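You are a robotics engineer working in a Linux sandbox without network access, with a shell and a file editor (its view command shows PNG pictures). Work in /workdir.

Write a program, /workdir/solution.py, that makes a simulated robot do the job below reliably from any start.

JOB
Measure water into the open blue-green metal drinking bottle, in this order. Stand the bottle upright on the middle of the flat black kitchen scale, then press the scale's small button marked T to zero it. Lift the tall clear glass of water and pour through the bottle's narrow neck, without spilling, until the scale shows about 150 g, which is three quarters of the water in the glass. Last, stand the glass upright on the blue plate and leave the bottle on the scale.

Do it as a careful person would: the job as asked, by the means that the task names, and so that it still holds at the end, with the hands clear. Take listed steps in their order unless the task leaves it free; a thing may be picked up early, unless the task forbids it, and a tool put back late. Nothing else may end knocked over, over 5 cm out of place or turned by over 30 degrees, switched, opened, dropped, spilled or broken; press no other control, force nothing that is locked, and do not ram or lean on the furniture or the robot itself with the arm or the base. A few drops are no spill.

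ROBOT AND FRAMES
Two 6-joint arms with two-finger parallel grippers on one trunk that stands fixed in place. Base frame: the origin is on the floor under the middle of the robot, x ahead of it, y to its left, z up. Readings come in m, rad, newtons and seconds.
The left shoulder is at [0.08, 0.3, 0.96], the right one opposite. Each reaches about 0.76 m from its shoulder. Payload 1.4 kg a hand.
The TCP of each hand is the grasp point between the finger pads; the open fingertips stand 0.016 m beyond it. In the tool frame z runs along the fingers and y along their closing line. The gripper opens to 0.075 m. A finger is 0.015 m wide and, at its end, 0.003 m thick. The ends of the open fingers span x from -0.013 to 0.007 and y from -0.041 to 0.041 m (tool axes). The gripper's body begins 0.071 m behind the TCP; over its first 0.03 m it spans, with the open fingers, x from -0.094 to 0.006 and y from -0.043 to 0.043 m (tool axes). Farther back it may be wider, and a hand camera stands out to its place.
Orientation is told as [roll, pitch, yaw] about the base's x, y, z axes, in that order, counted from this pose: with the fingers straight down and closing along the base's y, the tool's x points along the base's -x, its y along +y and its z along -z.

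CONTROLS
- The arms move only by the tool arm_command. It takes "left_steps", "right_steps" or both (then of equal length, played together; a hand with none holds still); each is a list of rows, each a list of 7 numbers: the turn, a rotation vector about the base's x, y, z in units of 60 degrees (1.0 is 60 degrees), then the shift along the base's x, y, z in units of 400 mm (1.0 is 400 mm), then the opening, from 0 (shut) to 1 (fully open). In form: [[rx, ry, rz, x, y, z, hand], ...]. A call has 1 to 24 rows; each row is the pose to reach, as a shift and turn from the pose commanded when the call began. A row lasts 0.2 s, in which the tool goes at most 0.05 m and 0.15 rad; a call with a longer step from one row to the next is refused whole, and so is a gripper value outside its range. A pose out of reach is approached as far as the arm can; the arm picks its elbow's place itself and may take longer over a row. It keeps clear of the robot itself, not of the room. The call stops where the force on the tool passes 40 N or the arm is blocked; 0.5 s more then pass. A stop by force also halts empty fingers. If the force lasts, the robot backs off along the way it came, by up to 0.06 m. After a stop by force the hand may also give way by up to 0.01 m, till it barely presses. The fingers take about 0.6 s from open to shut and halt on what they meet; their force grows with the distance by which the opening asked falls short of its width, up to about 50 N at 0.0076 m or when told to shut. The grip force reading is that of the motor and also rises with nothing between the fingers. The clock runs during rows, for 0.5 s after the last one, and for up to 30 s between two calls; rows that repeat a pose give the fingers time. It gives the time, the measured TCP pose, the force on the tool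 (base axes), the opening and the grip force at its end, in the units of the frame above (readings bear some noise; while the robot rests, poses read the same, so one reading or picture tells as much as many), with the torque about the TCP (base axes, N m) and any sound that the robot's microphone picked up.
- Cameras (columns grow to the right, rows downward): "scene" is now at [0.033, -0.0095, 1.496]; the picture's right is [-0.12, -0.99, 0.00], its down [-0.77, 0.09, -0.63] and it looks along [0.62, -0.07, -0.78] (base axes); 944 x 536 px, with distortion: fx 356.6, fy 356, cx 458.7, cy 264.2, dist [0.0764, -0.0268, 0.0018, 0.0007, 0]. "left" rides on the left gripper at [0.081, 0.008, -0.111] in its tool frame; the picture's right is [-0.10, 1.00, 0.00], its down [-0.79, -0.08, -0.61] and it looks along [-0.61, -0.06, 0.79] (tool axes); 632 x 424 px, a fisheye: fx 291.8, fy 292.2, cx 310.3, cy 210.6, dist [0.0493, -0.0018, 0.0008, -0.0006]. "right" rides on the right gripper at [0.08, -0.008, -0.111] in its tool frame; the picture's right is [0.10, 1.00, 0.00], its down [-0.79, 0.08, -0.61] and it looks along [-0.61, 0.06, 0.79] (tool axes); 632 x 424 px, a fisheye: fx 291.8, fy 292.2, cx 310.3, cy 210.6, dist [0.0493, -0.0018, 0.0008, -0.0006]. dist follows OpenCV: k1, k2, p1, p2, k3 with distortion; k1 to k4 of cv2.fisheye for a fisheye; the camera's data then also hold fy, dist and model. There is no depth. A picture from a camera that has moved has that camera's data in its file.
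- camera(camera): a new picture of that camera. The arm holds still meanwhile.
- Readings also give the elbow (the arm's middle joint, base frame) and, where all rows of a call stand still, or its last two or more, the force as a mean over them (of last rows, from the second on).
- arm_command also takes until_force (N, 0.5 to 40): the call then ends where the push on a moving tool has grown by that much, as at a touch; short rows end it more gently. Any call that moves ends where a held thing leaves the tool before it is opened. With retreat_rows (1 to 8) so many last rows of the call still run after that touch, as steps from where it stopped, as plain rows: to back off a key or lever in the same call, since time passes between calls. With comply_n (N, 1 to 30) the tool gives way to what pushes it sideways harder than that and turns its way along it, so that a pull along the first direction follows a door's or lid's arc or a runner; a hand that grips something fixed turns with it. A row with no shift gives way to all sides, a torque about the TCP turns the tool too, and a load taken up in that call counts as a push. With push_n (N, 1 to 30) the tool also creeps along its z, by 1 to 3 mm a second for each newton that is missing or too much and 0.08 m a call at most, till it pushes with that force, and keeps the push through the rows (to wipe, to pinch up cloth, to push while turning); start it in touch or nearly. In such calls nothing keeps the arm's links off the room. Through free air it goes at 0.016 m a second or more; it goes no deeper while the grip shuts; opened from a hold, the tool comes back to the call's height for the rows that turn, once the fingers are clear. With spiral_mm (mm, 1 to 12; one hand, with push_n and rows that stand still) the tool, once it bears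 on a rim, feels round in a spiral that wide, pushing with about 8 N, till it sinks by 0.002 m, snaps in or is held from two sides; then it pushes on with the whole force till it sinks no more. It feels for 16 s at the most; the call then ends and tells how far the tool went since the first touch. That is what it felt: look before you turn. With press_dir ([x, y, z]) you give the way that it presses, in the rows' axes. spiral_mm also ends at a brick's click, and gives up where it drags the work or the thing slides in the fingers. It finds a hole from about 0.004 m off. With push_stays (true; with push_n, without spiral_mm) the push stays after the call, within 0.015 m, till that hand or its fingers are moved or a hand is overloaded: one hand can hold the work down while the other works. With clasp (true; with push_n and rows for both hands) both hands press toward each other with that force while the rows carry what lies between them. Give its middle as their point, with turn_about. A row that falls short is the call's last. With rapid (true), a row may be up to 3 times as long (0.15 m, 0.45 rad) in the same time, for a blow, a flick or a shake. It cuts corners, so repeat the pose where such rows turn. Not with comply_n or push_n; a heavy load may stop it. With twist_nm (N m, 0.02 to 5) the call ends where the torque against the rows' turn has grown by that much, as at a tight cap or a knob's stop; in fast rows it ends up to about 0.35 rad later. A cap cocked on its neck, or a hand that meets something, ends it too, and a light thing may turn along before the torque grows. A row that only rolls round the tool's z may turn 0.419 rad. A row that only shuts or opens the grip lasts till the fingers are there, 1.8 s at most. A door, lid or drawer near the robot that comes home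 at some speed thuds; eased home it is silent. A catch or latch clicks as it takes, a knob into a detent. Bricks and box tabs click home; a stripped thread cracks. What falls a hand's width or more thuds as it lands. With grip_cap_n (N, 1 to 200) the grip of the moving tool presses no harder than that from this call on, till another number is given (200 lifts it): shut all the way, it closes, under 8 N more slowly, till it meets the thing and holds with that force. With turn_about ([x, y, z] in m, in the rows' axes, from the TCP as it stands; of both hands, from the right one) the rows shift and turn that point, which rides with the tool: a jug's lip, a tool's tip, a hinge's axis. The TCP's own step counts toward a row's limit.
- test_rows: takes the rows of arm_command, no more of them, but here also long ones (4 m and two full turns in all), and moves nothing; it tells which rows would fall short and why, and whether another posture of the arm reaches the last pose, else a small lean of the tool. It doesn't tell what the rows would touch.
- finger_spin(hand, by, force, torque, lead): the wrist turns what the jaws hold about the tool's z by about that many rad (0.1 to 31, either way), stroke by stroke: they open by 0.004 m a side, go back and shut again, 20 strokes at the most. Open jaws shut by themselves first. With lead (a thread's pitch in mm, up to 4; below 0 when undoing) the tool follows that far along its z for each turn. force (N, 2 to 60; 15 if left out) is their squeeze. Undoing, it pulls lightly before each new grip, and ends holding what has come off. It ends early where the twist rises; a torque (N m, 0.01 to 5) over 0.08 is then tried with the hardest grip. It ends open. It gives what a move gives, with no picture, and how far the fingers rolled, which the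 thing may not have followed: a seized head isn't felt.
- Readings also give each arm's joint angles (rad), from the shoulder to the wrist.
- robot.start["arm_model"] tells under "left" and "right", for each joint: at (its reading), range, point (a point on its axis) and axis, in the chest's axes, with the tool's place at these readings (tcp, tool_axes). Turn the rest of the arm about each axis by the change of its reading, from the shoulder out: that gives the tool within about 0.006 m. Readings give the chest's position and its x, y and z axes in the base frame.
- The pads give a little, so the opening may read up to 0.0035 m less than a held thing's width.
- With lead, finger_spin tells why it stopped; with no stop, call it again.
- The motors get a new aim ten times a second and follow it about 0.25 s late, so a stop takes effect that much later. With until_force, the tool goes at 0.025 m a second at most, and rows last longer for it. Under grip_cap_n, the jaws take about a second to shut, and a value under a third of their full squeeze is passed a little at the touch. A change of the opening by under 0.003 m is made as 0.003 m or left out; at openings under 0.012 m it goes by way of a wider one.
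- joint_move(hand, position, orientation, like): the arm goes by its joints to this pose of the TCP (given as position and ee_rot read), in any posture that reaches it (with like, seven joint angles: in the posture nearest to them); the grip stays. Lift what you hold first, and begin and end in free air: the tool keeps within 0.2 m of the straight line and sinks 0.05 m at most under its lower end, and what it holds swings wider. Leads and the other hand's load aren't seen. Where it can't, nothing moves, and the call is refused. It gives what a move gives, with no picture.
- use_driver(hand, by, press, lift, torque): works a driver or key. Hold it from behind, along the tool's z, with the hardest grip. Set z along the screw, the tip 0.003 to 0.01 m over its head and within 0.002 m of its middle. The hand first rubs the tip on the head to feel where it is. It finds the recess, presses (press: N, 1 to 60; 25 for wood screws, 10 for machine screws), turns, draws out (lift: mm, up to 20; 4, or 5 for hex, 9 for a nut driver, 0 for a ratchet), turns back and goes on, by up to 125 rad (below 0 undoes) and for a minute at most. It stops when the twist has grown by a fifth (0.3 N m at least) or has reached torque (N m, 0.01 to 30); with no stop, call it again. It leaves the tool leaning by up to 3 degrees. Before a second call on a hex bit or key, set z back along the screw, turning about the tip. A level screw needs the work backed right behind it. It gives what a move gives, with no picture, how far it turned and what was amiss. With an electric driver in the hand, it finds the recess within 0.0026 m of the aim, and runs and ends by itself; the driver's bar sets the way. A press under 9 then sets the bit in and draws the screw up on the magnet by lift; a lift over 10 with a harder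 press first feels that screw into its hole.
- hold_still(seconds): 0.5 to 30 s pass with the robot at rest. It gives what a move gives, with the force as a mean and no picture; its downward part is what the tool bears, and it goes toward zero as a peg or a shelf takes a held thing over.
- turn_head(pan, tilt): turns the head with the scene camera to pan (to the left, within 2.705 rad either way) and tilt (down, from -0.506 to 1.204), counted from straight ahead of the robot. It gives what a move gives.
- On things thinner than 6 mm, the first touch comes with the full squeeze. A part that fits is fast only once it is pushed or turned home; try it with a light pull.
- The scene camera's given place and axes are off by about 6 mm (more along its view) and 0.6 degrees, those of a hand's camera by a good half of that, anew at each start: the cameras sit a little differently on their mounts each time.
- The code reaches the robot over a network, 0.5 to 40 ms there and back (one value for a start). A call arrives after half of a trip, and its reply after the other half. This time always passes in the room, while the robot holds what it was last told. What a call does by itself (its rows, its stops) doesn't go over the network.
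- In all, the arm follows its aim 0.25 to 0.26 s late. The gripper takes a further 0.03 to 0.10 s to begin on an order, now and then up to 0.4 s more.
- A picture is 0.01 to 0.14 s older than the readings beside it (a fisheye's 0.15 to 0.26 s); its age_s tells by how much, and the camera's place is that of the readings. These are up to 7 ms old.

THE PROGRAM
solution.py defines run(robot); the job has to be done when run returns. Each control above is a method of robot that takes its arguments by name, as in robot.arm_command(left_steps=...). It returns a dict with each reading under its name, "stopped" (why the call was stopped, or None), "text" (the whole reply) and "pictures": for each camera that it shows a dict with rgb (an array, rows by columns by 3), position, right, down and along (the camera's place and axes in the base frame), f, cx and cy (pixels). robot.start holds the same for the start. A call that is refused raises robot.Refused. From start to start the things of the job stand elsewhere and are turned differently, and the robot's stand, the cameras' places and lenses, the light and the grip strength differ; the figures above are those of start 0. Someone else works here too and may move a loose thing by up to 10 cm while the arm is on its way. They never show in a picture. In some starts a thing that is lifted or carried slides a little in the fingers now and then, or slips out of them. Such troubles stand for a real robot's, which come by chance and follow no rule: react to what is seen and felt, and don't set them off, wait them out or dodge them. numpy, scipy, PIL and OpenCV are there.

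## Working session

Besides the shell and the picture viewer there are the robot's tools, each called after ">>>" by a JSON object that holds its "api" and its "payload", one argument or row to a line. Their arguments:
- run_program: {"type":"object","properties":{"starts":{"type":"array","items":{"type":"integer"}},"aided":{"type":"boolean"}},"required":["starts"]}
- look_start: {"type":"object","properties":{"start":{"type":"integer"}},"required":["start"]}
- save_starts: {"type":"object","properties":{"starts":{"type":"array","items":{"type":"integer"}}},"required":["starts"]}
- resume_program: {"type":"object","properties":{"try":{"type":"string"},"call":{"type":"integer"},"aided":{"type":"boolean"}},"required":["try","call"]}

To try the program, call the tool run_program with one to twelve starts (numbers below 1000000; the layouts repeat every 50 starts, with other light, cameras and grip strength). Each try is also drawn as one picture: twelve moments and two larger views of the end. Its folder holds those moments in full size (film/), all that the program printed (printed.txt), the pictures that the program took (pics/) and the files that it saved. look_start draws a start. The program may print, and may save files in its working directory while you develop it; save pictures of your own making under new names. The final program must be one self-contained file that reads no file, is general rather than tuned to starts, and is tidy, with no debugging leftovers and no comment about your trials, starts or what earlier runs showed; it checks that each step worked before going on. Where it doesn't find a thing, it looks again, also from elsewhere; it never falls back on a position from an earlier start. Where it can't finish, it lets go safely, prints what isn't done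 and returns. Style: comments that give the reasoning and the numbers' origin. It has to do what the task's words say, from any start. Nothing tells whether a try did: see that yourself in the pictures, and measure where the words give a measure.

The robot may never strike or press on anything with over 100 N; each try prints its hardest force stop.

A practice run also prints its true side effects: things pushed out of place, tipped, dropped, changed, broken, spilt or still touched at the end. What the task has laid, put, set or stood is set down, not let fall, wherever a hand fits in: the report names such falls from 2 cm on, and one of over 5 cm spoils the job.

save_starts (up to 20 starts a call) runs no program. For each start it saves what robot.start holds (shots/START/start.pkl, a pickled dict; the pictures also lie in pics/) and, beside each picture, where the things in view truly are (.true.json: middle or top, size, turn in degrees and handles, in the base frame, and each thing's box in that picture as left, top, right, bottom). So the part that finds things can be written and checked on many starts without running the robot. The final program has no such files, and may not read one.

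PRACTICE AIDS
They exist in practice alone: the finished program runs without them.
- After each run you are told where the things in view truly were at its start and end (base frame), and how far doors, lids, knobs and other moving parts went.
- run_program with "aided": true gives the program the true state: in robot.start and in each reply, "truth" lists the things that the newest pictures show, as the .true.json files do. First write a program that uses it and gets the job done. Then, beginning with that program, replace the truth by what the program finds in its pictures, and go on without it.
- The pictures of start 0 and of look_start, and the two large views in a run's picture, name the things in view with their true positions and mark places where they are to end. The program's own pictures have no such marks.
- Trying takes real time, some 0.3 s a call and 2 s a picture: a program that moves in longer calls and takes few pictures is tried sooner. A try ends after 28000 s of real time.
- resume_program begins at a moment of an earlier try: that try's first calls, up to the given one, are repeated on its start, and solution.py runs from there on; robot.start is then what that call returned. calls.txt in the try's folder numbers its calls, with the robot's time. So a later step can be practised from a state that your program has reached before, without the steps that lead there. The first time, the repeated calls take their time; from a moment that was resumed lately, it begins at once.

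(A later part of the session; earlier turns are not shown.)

```bash
cd /workdir && cat src/a_vision.py src/z_dev.py
```

```text
"""Weigh 150 g of water from a glass into a bottle.

The left hand stands the bottle on the scale, zeroes the scale and then watches the pour; the right
hand pours and stands the glass on the blue plate. The motors misread a hand's place by about a
centimetre, so every exact move is steered by fitting known outlines to the cameras' pictures.
Lengths are in m, angles in rad, and everything is in the base frame unless a comment says otherwise.
"""
import contextlib
import copy
import functools
import itertools
import time

import cv2
import numpy as np
from scipy.spatial.transform import Rotation

X, Y, UP = np.eye(3)
DEG = np.pi / 180
COUNTER = 0.91  # standard height of a kitchen worktop; touch gives the last millimetres


class Trouble(Exception):
    """A step did not work out."""


# ---------------------------------------------------------------- geometry

def turn(vector):
    return cv2.Rodrigues(np.asarray(vector, float))[0]


def unturn(matrix):
    return Rotation.from_matrix(matrix).as_rotvec()


def size(vector):
    return float(np.linalg.norm(vector))


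def unit(v):
    return v / (np.linalg.norm(v, axis=-1, keepdims=True) + 1e-12)


def ramp(x, zero, one):
    return np.clip((x - zero) / (one - zero), 0, 1)


def heading(angle):
    return np.stack([np.cos(angle), np.sin(angle), np.zeros_like(angle)], -1)


def bearing(v):
    return np.arctan2(v[..., 1], v[..., 0])


def attitude(yaw, down, roll=0.0):
    """Tool axes for fingers that point along yaw and down; unrolled, the camera hangs below."""
    return turn(yaw * UP) @ turn(down * Y) @ turn(roll * X) @ turn(90 * DEG * Y)


class Pose:
    """A place and axes, and for things of uncertain size some shape numbers."""

    def __init__(self, p=(0, 0, 0), R=np.eye(3)):
        self.p, self.R, self.shape = np.array(p, float), np.array(R, float), np.zeros(0)

    def __mul__(self, other):
        return Pose(self.point(other.p), self.R @ other.R)

    def inverse(self):
        return Pose(-self.R.T @ self.p, self.R.T)

    def point(self, local):
        return np.asarray(local) @ self.R.T + self.p

    def shifted(self, by):
        return Pose(self.p + by, self.R)

    def become(self, other):
        self.p, self.R = other.p.copy(), other.R.copy()

    def nudged(self, move):
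        return Pose(self.p + move[:3], turn(move[3:6]) @ self.R)

    def beyond(self, other):
        """The shift and turn that lead here from the other pose."""
        return np.r_[self.p - other.p, unturn(self.R @ other.R.T)]

    @property
    def tilt(self):
        return np.arccos(np.clip(self.R[2, 2], -1, 1))


# ---------------------------------------------------------------- pictures

def sample(image, uv):
    """The image's values at the pixels uv, which may have any shape."""
    flat = uv.astype(np.float32).reshape(-1, 2)
    grid = np.pad(flat, ((0, -len(flat) % 512), (0, 0))).reshape(-1, 512, 2)
    out = cv2.remap(image, grid, None, cv2.INTER_LINEAR, borderMode=cv2.BORDER_REPLICATE)
    return out.reshape((-1,) + image.shape[2:])[:len(flat)].reshape(uv.shape[:-1] + image.shape[2:])


def camera_pose(picture):
    u, _, vt = np.linalg.svd(np.array([picture['right'], picture['down'], picture['along']]).T)
    return Pose(picture['position'], u @ vt)


class View(Pose):
    """A picture. Its pose is that of the camera's carrier; mount leads from there to the lens."""

    def __init__(self, picture, carrier=None, mount=Pose()):
        carrier = carrier or camera_pose(picture)
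        super().__init__(carrier.p, carrier.R)
        self.mount = mount
        self.focal = np.array([picture['f'], picture.get('fy', picture['f'])])
        self.centre = np.array([picture['cx'], picture['cy']])
        self.dist, self.fisheye = picture['dist'], picture['model'] == 'fisheye'
        # Worktop and walls fill the brighter part of every picture: scaling them to one grey
        # takes out the light's strength and the camera's colour cast.
        rgb = picture['rgb'].astype(np.float32)
        grey = rgb.mean(2)
        low, high = np.percentile(grey, [65, 92])
        self.rgb = (rgb * 180 / np.median(rgb[(grey >= low) & (grey <= high)], 0)).astype(np.float32)
        r, g, b = np.moveaxis(cv2.GaussianBlur(self.rgb, (0, 0), 0.8), 2, 0)
        grey, total = (r + g + b) / 3, r + g + b + 40  # the 40 keeps dark grain from passing as colour
        light = 1.5 * ramp(np.log(grey + 8), np.log(20), np.log(130))  # steps in this stay the same in a shadow
        self.maps = {'teal': ramp((np.minimum(g, b) - r) / total, 0.02, 0.07) * ramp(g / (b + 1), 0.66, 0.74),
                     'blue': ramp((b - g) / total, 0.06, 0.12) * ramp(b, 50, 80),
                     'dark': ramp(grey, 135, 55), 'light': light, 'black': -light}
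        self.usable = np.ones(grey.shape, np.float32)
        cv2.rectangle(self.usable, (0, 0), grey.shape[::-1], 0, 8)
        if self.fisheye:  # its corners are black
            v, u = np.indices(grey.shape)
            self.usable[np.hypot(u - self.centre[0], v - self.centre[1]) > 318] = 0

    @property
    def lens(self):
        return self * self.mount

    def project(self, points):
        """Pixels of points, by OpenCV's two lens models."""
        x, y, z = np.moveaxis(self.lens.inverse().point(points), -1, 0)
        k = self.dist
        if self.fisheye:
            r = np.hypot(x, y) + 1e-12
            t = np.minimum(np.arctan2(r, z), 1.5)
            gain = t * np.polyval([k[3], k[2], k[1], k[0], 1], t * t) / r
            return np.stack([x * gain, y * gain], -1) * self.focal + self.centre
        x, y = x / np.maximum(z, 1e-3), y / np.maximum(z, 1e-3)
        r2 = np.minimum(x * x + y * y, 3)
        gain = np.polyval([k[4], k[1], k[0], 1], r2)
        return np.stack([x * gain + 2 * k[2] * x * y + k[3] * (r2 + 2 * x * x),
                         y * gain + 2 * k[3] * x * y + k[2] * (r2 + 2 * y * y)], -1) * self.focal + self.centre

    def trace(self, thing):
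        """Each visible part of a thing's outline: number, colour, point numbers, points, pixels, normals."""
        eye = thing.inverse().point(self.lens.p)
        for part, (colour, (points, tangents, outward, shown)) in enumerate(thing.outline(eye)):
            points = thing.point(points)
            uv = self.project(points)
            along, out = (self.project(points + 1e-4 * d @ thing.R.T) - uv for d in (tangents, outward))
            normals = unit(along[:, ::-1] * [1, -1])
            normals *= np.where((out * normals).sum(1) < 0, -1, 1)[:, None]
            keep = np.flatnonzero(shown & (sample(self.usable, uv) > 0.9))
            if len(keep):
                yield part, colour, keep, points[keep], uv[keep], normals[keep]

    def edges(self, colour, uv, normals, reach):
        """Offset and weight of the best edge within reach pixels along each normal."""
        line = uv[:, None] + normals[:, None] * np.arange(-reach - 3, reach + 4)[:, None]
        across = normals[:, None, ::-1] * [-1, 1]
        rgb = sum(sample(self.rgb, line + k * across) for k in (-1, 0, 1)) / 3
        if colour == 'line':  # a thin line that is darker than both its sides
            g = np.log(rgb.mean(-1) + 20)
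            sharp = np.maximum(0, (g[:, :-4] + g[:, 4:]) / 2 - g[:, 2:-2])
            score = ramp(np.minimum(g[:, :-4], g[:, 4:]) - g[:, 2:-2], 0.02, 0.25)[:, 1:-1] + 0.1 * sharp[:, 1:-1]
        else:  # a sharp step with the colour inside and not outside
            sharp = np.linalg.norm(rgb[:, 3:-1] - rgb[:, 1:-3], axis=-1)
            m = sample(self.maps[colour], line)
            step = 0.75 * (m[:, :-6] + m[:, 1:-5] - m[:, 5:-1] - m[:, 6:])
            score = np.clip(step, 0, 1) * 1.3 * sharp[:, 1:-1] / (sharp[:, 1:-1] + 25)
        score = score * ((sharp[:, 1:-1] >= sharp[:, :-2]) & (sharp[:, 1:-1] >= sharp[:, 2:]))
        steps = np.arange(-reach, reach + 1)
        row, best = np.arange(len(uv)), np.argmax(score * (1 - 0.4 * (steps / reach) ** 2), 1)
        a, b, c = (sharp[row, best + k] for k in range(3))
        offset = steps[best] + np.clip(0.5 * (c - a) / np.maximum(2 * b - a - c, 1e-6), -0.5, 0.5)
        weight = np.minimum(score[row, best], 1) * (sample(self.usable, uv + normals * offset[:, None]) > 0.9)
        return offset, np.where(weight > 0.15, weight, 0)

    def contrast(self, colour, inside, outside):
        """How well pairs of pixels straddle a border of this colour, from 0 to 1."""
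        step = sample(self.maps[colour], inside) - sample(self.maps[colour], outside)
        return np.clip(step, 0, 1) * sample(self.usable, inside) * sample(self.usable, outside)

    def aim(self, things, span):
        """Turn the view about its lens, by up to span pixels, till the outlines meet most borders."""
        shifts = grid(span, span, 2)[:, :2]
        score = np.zeros(len(shifts))
        for thing in things:
            for _, colour, _, _, uv, normals in self.trace(thing):
                if colour in self.maps:
                    at = uv + shifts[:, None]
                    score += self.contrast(colour, at - 4 * normals, at + 4 * normals).sum(1)
        du, dv = shifts[np.argmax(score * (1 - 0.15 * (shifts ** 2).sum(1) / span ** 2))] / self.focal
        self.become(self.lens * Pose(R=turn([dv, -du, 0])) * self.mount.inverse())

    def hide(self, points):
        """Leave out what lies behind the convex body with these corners."""
        hull = cv2.convexHull(np.round(self.project(points)).astype(np.int32))
        cv2.fillConvexPoly(self.usable, hull, 0)


def grid(half_x, half_y, step):
    x, y = np.meshgrid(*(np.arange(-half, half + step / 2, step) for half in (half_x, half_y)))
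    return np.stack([x.ravel(), y.ravel(), np.zeros(x.size)], -1)


def fit(pairs, slack, reaches=(10, 7, 5, 4, 3, 2, 2)):
    """Move views and things till the outlines of the (view, thing) pairs lie on the pictures' edges.

    slack gives, for each that may move, how unsure its place, turn and shape are. This is a robust
    Gauss-Newton fit that looks for edges within fewer and fewer pixels. It returns for each pair the
    share of the outline that was found.
    """
    sigma = np.concatenate(list(slack.values()))
    first = dict(zip(slack, np.cumsum([0] + [len(s) for s in slack.values()])))
    moved = np.zeros(len(sigma))
    for reach in reaches:
        rows = []
        for number, (view, thing) in enumerate(pairs):
            for part, colour, keep, points, uv, normals in view.trace(thing):
                slope = np.stack([((view.project(points + 1e-5 * e) - uv) * normals).sum(1) / 1e-5
                                  for e in (X, Y, UP)], 1)
                jacobian = np.zeros((len(points), len(sigma)))
                for body, sign in ((view, -1), (thing, 1)):
                    if body in slack:
                        jacobian[:, first[body]:first[body] + 6] = sign * np.c_[slope, np.cross(points - body.p, slope)]
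                for k in range(len(slack.get(thing, ())) - 6):
                    thing.shape[k] += 1e-6
                    changed = thing.outline(thing.inverse().point(view.lens.p))[part][1][0][keep]
                    thing.shape[k] -= 1e-6
                    jacobian[:, first[thing] + 6 + k] = ((thing.point(changed) - points) * slope).sum(1) / 1e-6
                rows.append((jacobian * sigma, *view.edges(colour, uv, normals, reach), np.full(len(uv), number)))
        if not rows:
            return [0.0] * len(pairs)
        jacobian, offset, weight, owner = map(np.concatenate, zip(*rows))
        step = np.zeros(len(sigma))
        for width in (1, 0.5, 0.3, 0.2):  # edges that the rest disagrees with count less and less
            w = weight / (1 + ((offset - jacobian @ step) / max(0.6, width * reach)) ** 2) ** 2
            step = np.linalg.solve(jacobian.T @ (jacobian * w[:, None]) + np.eye(len(sigma)),
                                   jacobian.T @ (w * offset) - moved)
        moved += step
        for body, s in slack.items():
            change = np.pad((step * sigma)[first[body]:first[body] + len(s)], (0, 6 + len(body.shape) - len(s)))
            body.become(body.nudged(change))
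            body.shape = body.shape + change[6:]
    found = (weight > 0) & (np.abs(offset - jacobian @ step) < 1.2)
    return [found[owner == number].sum() / max(20, (owner == number).sum()) for number in range(len(pairs))]




# ================================================================ development only
import pickle, traceback, os, time
np.set_printoptions(precision=1, suppress=True, linewidth=200)
NOTES, CALLS, STEPS, TROUBLES, MAX_TROUBLES, T0 = [], [], [], [], 6, time.time()
LOG = open('notes.txt', 'w')
def print(*a, **k):
    import builtins
    builtins.print(*a, **k, file=LOG)
    if str(a[0]).startswith(('Trouble', 'Done', 'Not done', 'Trace', 'calls')) or 'STOPPED' in str(a[0]): builtins.print(*a, **k)
    LOG.flush()
NAMES = {'bottle': 'drinking bottle', 'glass': 'tall glass', 'scale': 'kitchen scale', 'blue plate': 'side plate'}
def _pack(r):
    r = dict(r)
    if r.get('pictures'):
        r['pictures'] = {k: {**p, 'rgb': cv2.imencode('.png', p['rgb'], [cv2.IMWRITE_PNG_COMPRESSION, 1])[1]} for k, p in r['pictures'].items()}
    return r
def _unpack(r):
    r = dict(r)
    if r.get('pictures'):
        r['pictures'] = {k: {**p, 'rgb': cv2.imdecode(p['rgb'], 1)} for k, p in r['pictures'].items()}
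    return r
def true_foot(thing, call=-1):
    c = [t for t in (CALLS[call][2].get('truth') or []) if t['name'] == NAMES.get(getattr(thing, 'name', ''))]
    if not c: return None
    t = min(c, key=lambda t: size(np.array(t['centre']) - thing.p))
    return np.array(t['centre']), t.get('tilt')
def note(tag, view, things, shares, arm=None, brief=False):
    k = max(i for i, c in enumerate(CALLS) if c[0] == 'camera')
    NOTES.append(dict(tag=tag, call=k, cam=CALLS[k][1]['camera'], carrier=(view.p.copy(), view.R.copy()), mount=(view.mount.p, view.mount.R),
                      things=[(type(t).__name__, t.p.copy(), t.R.copy(), t.shape.copy()) for t in things],
                      hold=(arm.hold.p, arm.hold.R) if arm is not None and arm.hold is not None else None))
    o = f'{len(NOTES) - 1} c{k} {tag} ' + str([s if isinstance(s, list) else round(float(s), 2) for s in shares]).replace(' ', '')
    if arm is not None and not brief: e = arm.causes() @ arm.error; o += f' err{e[:3] * 1000}{e[3:] / DEG}'
    if arm is not None and arm.load:
        arm.load.become(arm.pose() * arm.hold)
        things = [t for t in things if t is not arm.load][:0 if brief else 1] + [arm.load]
    for t in things:
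        tr = true_foot(t, k)
        if tr: o += f' {t.name[:2]}{(t.point(t.height / 2 * UP) - tr[0]) * 1000}' + (f't{t.tilt / DEG:.1f}/{tr[1]}' if tr[1] or t.tilt > .005 else '')
    if tag == 'grip': o += f' {getattr(type(things[-1]), "dbg", "") or getattr(things[-1], "dbg", "")} h{arm.hold.point(arm.load.grip_height * UP)[::2] * 1000}p{np.arctan2(arm.hold.R[2, 2], -arm.hold.R[0, 2]) / DEG:.0f}'
    LOG.write(o.replace('[ ', '[').replace('  ', ' ').replace('  ', ' ') + '\n')
class Recorder:
    def __init__(self, robot, old=None, upto=0):
        self.robot, self.old, self.upto = robot, old, upto
        self.Refused = robot.Refused if robot else KeyError
        self.start = _unpack(old[0][2]) if old else robot.start
        CALLS.append(('start', {}, _pack(self.start)))
    def __getattr__(self, name):
        def call(**kw):
            k = len(CALLS)
            if k <= self.upto:
                assert self.old[k][0] == name, (k, self.old[k][0], name)
                CALLS.append(self.old[k]); return _unpack(self.old[k][2])
            t0 = time.time(); r = getattr(self.robot, name)(**kw); r['wall'] = time.time() - t0
            CALLS.append((name, kw, _pack(r)))
            if r.get('stopped'): print(f'c{k} STOPPED', r['stopped'])
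            return r
        return call
_run = run
def run(robot):
    old, upto = None, 0
    if REPLAY: old, upto = pickle.load(open(f'/workdir/runs/{REPLAY[0]}/log.pkl', 'rb'))['calls'], REPLAY[1]
    try: _run(Recorder(robot, old, upto))
    except SystemExit: pass
    except Exception: print(traceback.format_exc()[-700:])
    finally:
        pickle.dump(dict(calls=CALLS, notes=NOTES, steps=STEPS), open('log.pkl', 'wb')); print('calls', len(CALLS), 'wall', round(sum(c[2].get('wall', 0) for c in CALLS)), 'began', time.strftime('%H:%M:%S', time.gmtime(T0)), 'ended', time.strftime('%H:%M:%S', time.gmtime()))
```

```bash
cd /workdir && cat src/b_things.py src/c_display.py; ls dev runs | head -150
```

```text
# ---------------------------------------------------------------- the things' outlines
# An outline is a list of (colour, [points, tangents, outward directions, shown]) in the thing's own
# frame, for an eye in that frame. The sizes were measured on the things themselves.

CORNERS = np.array([(1, 1, 0), (-1, 1, 0), (-1, -1, 0), (1, -1, 0)])


def joined(pieces):
    return [np.concatenate(column) for column in zip(*pieces)]


def stroke(a, b, outward, count, shown=True):
    share = (np.arange(count)[:, None] + 0.5) / count
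    return a + (b - a) * share, np.tile(unit(b - a), (count, 1)), np.tile(outward, (count, 1)), np.full(count, shown)


def polygon(corners, step):
    """The border of a level polygon whose corners run anticlockwise."""
    corners = np.array(corners)
    return joined(stroke(a, b, np.cross(unit(b - a), UP), max(1, round(size(b - a) / step)))
                  for a, b in zip(corners, np.roll(corners, -1, 0)))


def circle(radius, height, count):
    out = heading((np.arange(count) + 0.5) * 2 * np.pi / count)
    return radius * out + height * UP, np.cross(UP, out), out, np.ones(count, bool)


def lathe(profile, eye, counts):
    """The silhouette of a turned shape; profile runs (radius, height) from the foot's middle to the top's."""
    profile = np.array(profile)
    run = np.diff(profile, axis=0)
    normal = unit(run[:, ::-1] * [1, -1])
    pieces = []
    for k, count in enumerate(counts, 1):  # where the line of sight grazes each cone
        (radius, height), (nr, nh) = profile[k], normal[k]
        cosine = (nr * radius - nh * (eye[2] - height)) / (nr * np.hypot(*eye[:2]) + 1e-12)
        for side in (-1, 1):
            plane = np.array([heading(bearing(eye) + side * np.arccos(np.clip(cosine, -1, 1))), UP])
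            pieces.append(stroke(profile[k] @ plane, profile[k + 1] @ plane, normal[k] @ plane, count, abs(cosine) < 1))
    for k in range(1, len(run)):  # where a convex rim has one face toward the eye and one away
        points, tangents, out, _ = circle(*profile[k], 48)
        faces = [nr * out + nh * UP for nr, nh in normal[k - 1:k + 1]]
        seen = [((eye - points) * face).sum(1) > 0 for face in faces]
        convex = run[k - 1, 0] * run[k, 1] > run[k - 1, 1] * run[k, 0]
        pieces.append((points, tangents, faces[0] + faces[1], (seen[0] != seen[1]) & convex))
    return joined(pieces)


class Thing(Pose):
    """Something on the worktop; its origin is the middle of its foot."""
    yaws = ()  # turns worth trying in a search; none for round things
    slack = [0.01, 0.01, 0, 0, 0, 0]  # how far a fit may move it while it stands

    def scan(self, view, middle, half):
        """Spots round the middle, and at each the best yaw and how well the outline meets borders."""
        spots, eye = middle + grid(*half, 0.01), view.lens.p
        parts = [(colour, points[shown][::2], unit(outward[shown][::2]))
                 for colour, (points, _, outward, shown) in self.outline(eye - middle)]
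        best, best_yaw = np.zeros(len(spots)), np.zeros(len(spots))
        # A round thing's silhouette turns with the line of sight.
        for yaw in self.yaws or [bearing(spots - eye) - bearing(middle - eye)]:
            ahead = np.broadcast_to(heading(yaw), spots.shape)[:, None]
            left = np.cross(UP, ahead)
            score = 0
            for colour, points, outward in parts:
                pair = [view.project(spots[:, None] + q[:, :1] * ahead + q[:, 1:2] * left + q[:, 2:] * UP)
                        for q in (points - 0.008 * outward, points + 0.008 * outward)]
                score = score + view.contrast(colour, *pair).mean(1)
            best, best_yaw = np.maximum(score, best), np.where(score > best, yaw, best_yaw)
        return spots, best_yaw, best

    def search(self, view, middle, half):
        """The share of outline found at the best place within half (along x and y) of the middle, and a twin there."""
        spots, yaws, score = self.scan(view, middle, half)
        trials = []
        for _ in range(5):
            k = np.argmax(score)
            score[np.linalg.norm(spots - spots[k], axis=1) < 0.025] = -1
            trial = type(self)(spots[k], turn(yaws[k] * UP))
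            trial.shape = self.shape.copy()
            trials.append((fit([(view, trial)], {trial: trial.slack}, (7, 5, 4, 3, 2, 2))[0], trial))
        share, best = max(trials, key=lambda trial: trial[0])
        self.dbg = sorted(round(float(t[0]), 2) for t in trials if size(t[1].p - best.p) > .02 or t[1] is best)[::-1][:2]  #DBG
        return share, best

    def locate(self, view, middle, half):
        """Go to the place that a search finds. Tells whether there is one."""
        share, twin = self.search(view, middle, half)
        if share >= self.least:
            self.become(twin)
            self.shape = twin.shape
        return share >= self.least


class Bottle(Thing):
    name, radius, height, least = 'bottle', 0.0337, 0.195, 0.45
    grip_height = 0.11  # above the centre of mass, with 4 cm of straight body left to slide along
    weight = 1.2  # in N; empty, it shows 124 g on the scale

    def outline(self, eye):
        profile = [(0, 0), (0.030, 0), (0.032, 0.0025), (0.0337, 0.008), (0.0336, 0.149), (0.031, 0.1633),
                   (0.0269, 0.1715), (0.0228, 0.1776), (0.0223, self.height), (0, self.height)]
        return [('teal', lathe(profile, eye, (1, 1, 24, 2, 2, 1, 3)))]

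    def slip(self, view):
        """How it has slid between the fingers, told by its shoulder and neck, which are dark from below."""
        offsets, score = np.arange(-0.04, 0.0041, 0.001), []
        for offset in offsets:
            twin = Bottle(self.point(offset * UP), self.R)
            score.append(sum(view.contrast('dark', uv - 2 * normals, uv + 2 * normals)
                             @ (twin.inverse().point(points)[:, 2] > 0.155)
                             for _, _, _, points, uv, normals in view.trace(twin)))
        score = np.array(score)
        self.dbg = round(float(score.max()), 1), round(float(score[np.abs(offsets) < 0.0025].max()), 1), float(round(offsets[np.argmax(score)] * 1000, 1))  #DBG
        return Pose(offsets[np.argmax(score)] * UP * (score.max() > score[np.abs(offsets) < 0.0025].max() + 8))


class Glass(Thing):
    """Clear glass hardly shows. The water in it looks dark, and from above the rim is a thin line."""
    name, radius, height, least = 'glass', 0.031, 0.15, 0.55
    grip_height = 0.106  # just high enough for the camera under the hand to clear the worktop
    floor, bore = 0.014, 0.029
    slack = Thing.slack + [0.01]

    def __init__(self, *pose):
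        super().__init__(*pose)
        self.shape = np.array([0.09])  # the water's level; this one is 200 ml

    @property
    def weight(self):
        return 2.3 + 9810 * np.pi * self.bore ** 2 * (self.shape[0] - self.floor)  # the walls hold 94 ml of glass

    def outline(self, eye):
        level = self.shape[0]
        if eye[2] < 0.3:
            return [('dark', lathe([(0, self.floor), (0.0285, self.floor), (0.0292, level), (0, level)], eye, (20,)))]
        # From above, the water's sides merge with its shadow; the far edge of its surface stays clear.
        points, tangents, out, _ = circle(0.0292, level, 40)
        return [('dark', (points, tangents, out, out @ unit(eye * [1, 1, 0]) < 0.1)),
                ('line', circle(self.radius, self.height, 48))]

    def scan(self, view, middle, half):
        """Seen in the plane of its rim, the glass is a thin dark circle, with dark water under it."""
        step = 0.002
        spots = middle + grid(*half, step)
        plane = sample(view.rgb.mean(2), view.project(spots + self.height * UP))
        plane = np.log(plane + 20).reshape(-1, round(2 * half[0] / step) + 1)
        score = 0
        for x, y, _ in circle(1 / step, 0, 32)[0]:
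            inner, on, outer = (cv2.warpAffine(plane, np.array([[1, 0, -r * x], [0, 1, -r * y]]), plane.shape[::-1],
                                               borderMode=cv2.BORDER_REPLICATE)
                                for r in self.radius + np.array([-0.004, 0, 0.004]))
            score = score + ramp(np.minimum(inner, outer) - on, 0, 0.08)
        water = sum(sample(view.maps['dark'], view.project(spots + self.shape[0] * share * UP)) for share in (0.4, 0.9))
        return spots, np.zeros(len(spots)), score.ravel() * np.minimum(water, 1)

    def slip(self, view):
        """How it has moved between the fingers, as a pose in its own frame."""
        pivot = self.pivot(view)
        twin = Glass()
        twin.become(self * pivot)
        return pivot * Pose(twin.slide(view) * UP)

    def pivot(self, view):
        """Its weight slowly turns it about the pads. The width of its walls in the picture tells how far off each part is."""
        eye, heights = self.inverse().point(view.lens.p), np.arange(0.03, 0.145, 0.004) - self.grip_height
        deep, lean, aside = (each[..., None] for each in np.mgrid[-0.012:0.0121:0.001, -15:16, -0.001:0.0011:0.0005])
        axis = np.stack(np.broadcast_arrays(deep + lean * DEG * heights, aside, heights + self.grip_height), -1)
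        shade, score = np.log(view.rgb + 20), 0
        for side in (-1, 1):
            out = heading(bearing(eye) + side * np.arccos(self.radius / np.hypot(*eye[:2])))
            uv = view.project(self.point(axis + (0.0316 + 0.017 * heights)[:, None] * out))  # the wall tapers
            across = unit(np.diff(view.project(self.point(self.grip_height * UP + [[0.03], [0.032]] * out)), axis=0))
            for offset, weight in ((0, 0.5), (3.5, -0.35)):  # of its many lines, the outermost has calm beyond it
                step = np.abs(sample(shade, uv + (offset + 1) * across) - sample(shade, uv + (offset - 1) * across))
                score = score + weight * (step.mean(-1) / (step.mean(-1) + 0.1)).mean(-1, keepdims=True)
        belief = np.exp(score / 0.02) / (1 + (deep / 0.002) ** 2 + (lean / 2) ** 2) ** 2  # small changes are likelier
        deep, lean = np.average(deep, weights=belief), np.average(lean, weights=belief)
        return Pose(self.grip_height * UP + deep * X, turn(lean * DEG * Y)) * Pose(-self.grip_height * UP)

    def slide(self, view):
        """How far along its axis the rim, a faint bright or dark line, shows from where it should."""
        offsets = np.arange(-0.04, 0.0121, 0.0005)
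        points, tangents, _, _ = circle(0.0308, self.height, 96)
        points = self.point(points + offsets[:, None, None] * UP)
        uv = view.project(points)
        along = unit(view.project(points + 1e-4 * tangents @ self.R.T) - uv)
        across, grey = along[..., ::-1] * [1, -1], np.log(view.rgb.mean(2) + 20)
        a, b, c = (sum(sample(grey, uv + i * across + k * along) for k in (-1.5, 0, 1.5)) / 3 for i in (-2, 0, 2))
        ridge = ramp(np.maximum(np.minimum(b - a, b - c), np.minimum(a - b, c - b)), 0, 0.04)
        score = np.average(ridge, 1, across[..., 1] ** 2)  # the rim's sides say nothing about a slide
        Glass.dbg = round(float(score.max()), 2), round(float(score[np.abs(offsets) < 0.0015].max()), 2), float(round(offsets[np.argmax(score)] * 1000, 1))  #DBG
        # Clutter behind the glass scores too, so a new place has to beat the old one clearly.
        return offsets[np.argmax(score)] if score.max() > max(0.4, score[np.abs(offsets) < 0.0015].max() + 0.15) else 0


class Plate(Thing):
    name, radius, height, least = 'blue plate', 0.0997, 0.02, 0.45
    seat = np.array([0, 0, 0.006])

    def outline(self, eye):
        return [('blue', circle(self.radius, self.height, 48))]


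class Scale(Thing):
    """Its x runs from the display to the far end."""
    name, radius, height, least = 'scale', 0.11, 0.018, 0.5
    yaws = tuple(np.arange(-40, 41, 8) * DEG)
    slack = [0.01, 0.01, 0, 0, 0, 0.1]
    seat = np.array([0.018, 0, 0.018])  # the middle of the pan
    button = np.array([-0.086, -0.055, 0.021])
    display = np.array([-0.086, 0, 0.0185])

    def outline(self, eye):
        corners = [sign * [0.089, 0.0647, 0] + 0.02 * heading((k + share) * np.pi / 2) + self.height * UP
                   for k, sign in enumerate(CORNERS) for share in np.linspace(0, 1, 5)]
        points, tangents, out, _ = polygon(corners, 0.008)
        near = ((eye - points) * out).sum(1) > 0
        points[near, 2] = 0.012  # on the near side the deck's lower edge shows, but from low down it merges with the plinth
        shown = ~near | (eye[2] > 0.1)
        return [('black', (points, tangents, out, shown)),
                ('light', polygon(self.display + CORNERS * [0.0125, 0.0304, 0], 0.004))]


class Fingers(Pose):
    """The fingers' dark outline in the tool frame."""
    # Up the inner edge, over the tip and down the outer edge; y counts from the pad.
    edge = np.array([(-0.0405, 0, -0.035), (-0.0109, 0, 0.0094), (-0.0001, 0, 0.017), (0.0035, 0.0014, 0.017),
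                     (0.0066, 0.0021, 0.0111), (0.0073, 0.0059, -0.014), (0.0079, 0.016, -0.0393)])
    root = np.array([(0.008, 0.03, -0.06), (-0.06, 0, -0.07)])

    def __init__(self, opening):
        super().__init__()
        self.opening = opening

    def hulls(self):
        return [(np.r_[self.edge, self.root] + self.opening / 2 * Y) * [1, side, 1] for side in (-1, 1)]

    def outline(self, eye):
        pieces = []
        for side, q in zip((-1, 1), self.hulls()):
            outward = [-side * Y] * 2 + [X + UP] + [side * Y] * 3
            pieces += map(stroke, q[:-1], q[1:], outward, (10, 4, 1, 3, 5, 10))
        return [('dark', joined(pieces))]

# ---------------------------------------------------------------- the scale's display

# The display's type: 10 columns to a digit, in cells of 1.2 x 1.45 mm.
TYPE = """\
    ++         +        ++        ++          ++    +++++++     ++     ++++  ++    ++++      ++++
  ######    ####+    +######+  +######+     +###   ########   ######+ +########  +######+  +######
 ##+  ##+  #####+   +##+  ### +##+  ###     ####   ##+       ###  +#+       ###  ##+  +##  ##+  ###
 ##   +##  +  ##+    +    +##       +##    ##+##   ##        ##            +##   ##   +## +##   +##   ########
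 ##   +##     ##+         ##+      +##    ##  ##   ######+  +##+###+       ##    +##++##  +##   +##  ###  +###
+##   +##     ##+       +###     ####    ##   ##  +###+#### +#######+     ##+     #####+   ###++###  ##+   ###
+##   +##     ##+      ###+        +##+ +#+   ##        +## +##   +##    +##     ##+  ###   #######  ##    ###
+##   +##     ##      ###           +## #########+       ## +##   +##    ##+    ###   +##+      +## +##    ##+
 ##   ##+     ##     ##+      ###   ### +++++###+ +##   ###  ##   ###   +##     ###   +##+ #+   ##+  ##+  +##+
 #######   ######## #########  #######+      +##  +#######   +######    ###     +#######+  #######   +#######+
  +###+   +######## +#######+   +###+        +#+    +###+     +###+     +#+       +####     +###+      +++ ##+
                                                                                                      +    ##+
                                                                                                     ########
                                                                                                       +##+"""


@functools.cache
def numeral(grams):
    """The ink of a reading, centred on 56 x 21 mm at two pixels to the mm."""
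    ink = np.array([[' +#'.index(c) for c in row.ljust(111)] for row in TYPE.splitlines()], np.float32)
    digits = [ink[:, 10 * int(digit):][:, :10] for digit in str(grams)]
    line = np.hstack(digits + [0 * ink[:, :5], ink[:, 100:]])
    wide, high = np.array([2.4, 2.9]) * (0.928 if grams > 99 else 1)  # three digits are shrunk to fit
    place = np.array([[wide, 0, 56 - wide * (line.shape[1] - 1) / 2], [0, high, 21 - high * 6.5]])
    return cv2.GaussianBlur(cv2.warpAffine(line, place, (113, 43)), (0, 0), 0.8)


class Display(Pose):
    def outline(self, eye):
        return [('light', polygon(CORNERS * [0.0125, 0.0304, 0], 0.002))]


def read_display(view, scale):
    """The grams that the scale shows, or None where they cannot be made out."""
    display = Display(scale.point(scale.display), scale.R)
    view.aim([display], 20)
    if fit([(view, display)], {display: [0.005] * 3 + [0.05] * 3}, (8, 5, 3, 2, 2))[0] < 0.6:
        return None
    x, y = np.mgrid[23:-24:-1, 58:-59:-1] * 0.0005
    grey = sample(view.rgb.mean(2), view.project(display.point(np.stack([x + 0.0004, y, 0 * x], -1))))
    ink = 1 - grey / cv2.GaussianBlur(cv2.dilate(grey, np.ones((11, 11))), (0, 0), 3)  # shadows divide out
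    scores = [cv2.matchTemplate(ink, numeral(grams), cv2.TM_CCOEFF_NORMED).max() for grams in range(300)]
    read_display.dbg = np.sort(scores)[::-1][:2]  #DBG
    return int(np.argmax(scores)) if max(scores) > 0.8 else None


dev:
__pycache__
band.py
blk.py
blk2.py
blk3.py
blk4.py
blk5.py
cal1.py
calls.py
cam.py
clear2.py
col.py
ctl.py
disp.py
exp_fric.py
fing.py
fing2.py
fing3.py
gfit.py
gh.py
glyph.py
glyphs.pkl
gset.pkl
gset.py
gside.py
gtrack.py
gtrack2.py
gw.py
hops.pkl
jl.py
jl2.py
kin.py
lag.py
lag2.py
lag3.py
lib.py
lip.py
liptrue.py
mkfont.py
mont.py
ov.py
reach.py
rect.py
rim.py
rim2.py
show.py
simarm.py
simvar.py
simvar2.py
sol_014.py
st.py
stream.py
sysid.py
t_bslide.py
t_disp.py
t_err.py
t_err2.py
t_hold.py
t_mask.py
t_plan.py
t_resight.py
t_rim.py
t_scale.py
t_sight.py
t_survey.py
t_teal.py
tau.py
things.py
vis.py

runs:
003_start0
004_start0
005_start0
006_start0
007_start0
008_start1
009_start1
010_start1
011_start0
011_start2
012_start1
012_start3
012_start4
012_start5
013_start1
014_start0
014_start32
014_start4
014_start6
015_start0
016_start0
017_start0
018_start0
019_start0
020_start0
020_start17
020_start32
020_start4
021_start0
022_start0
023_start0
023_start32
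023_start4
023_start8
024_start1
024_start10
024_start11
024_start2
024_start3
024_start5
024_start7
024_start9
025_start17
025_start20
025_start21
025_start25
025_start28
025_start33
025_start6
025_start7
026_start12
026_start13
026_start14
026_start15
026_start16
026_start18
026_start19
026_start22
026_start23
026_start26
026_start30
026_start37
```

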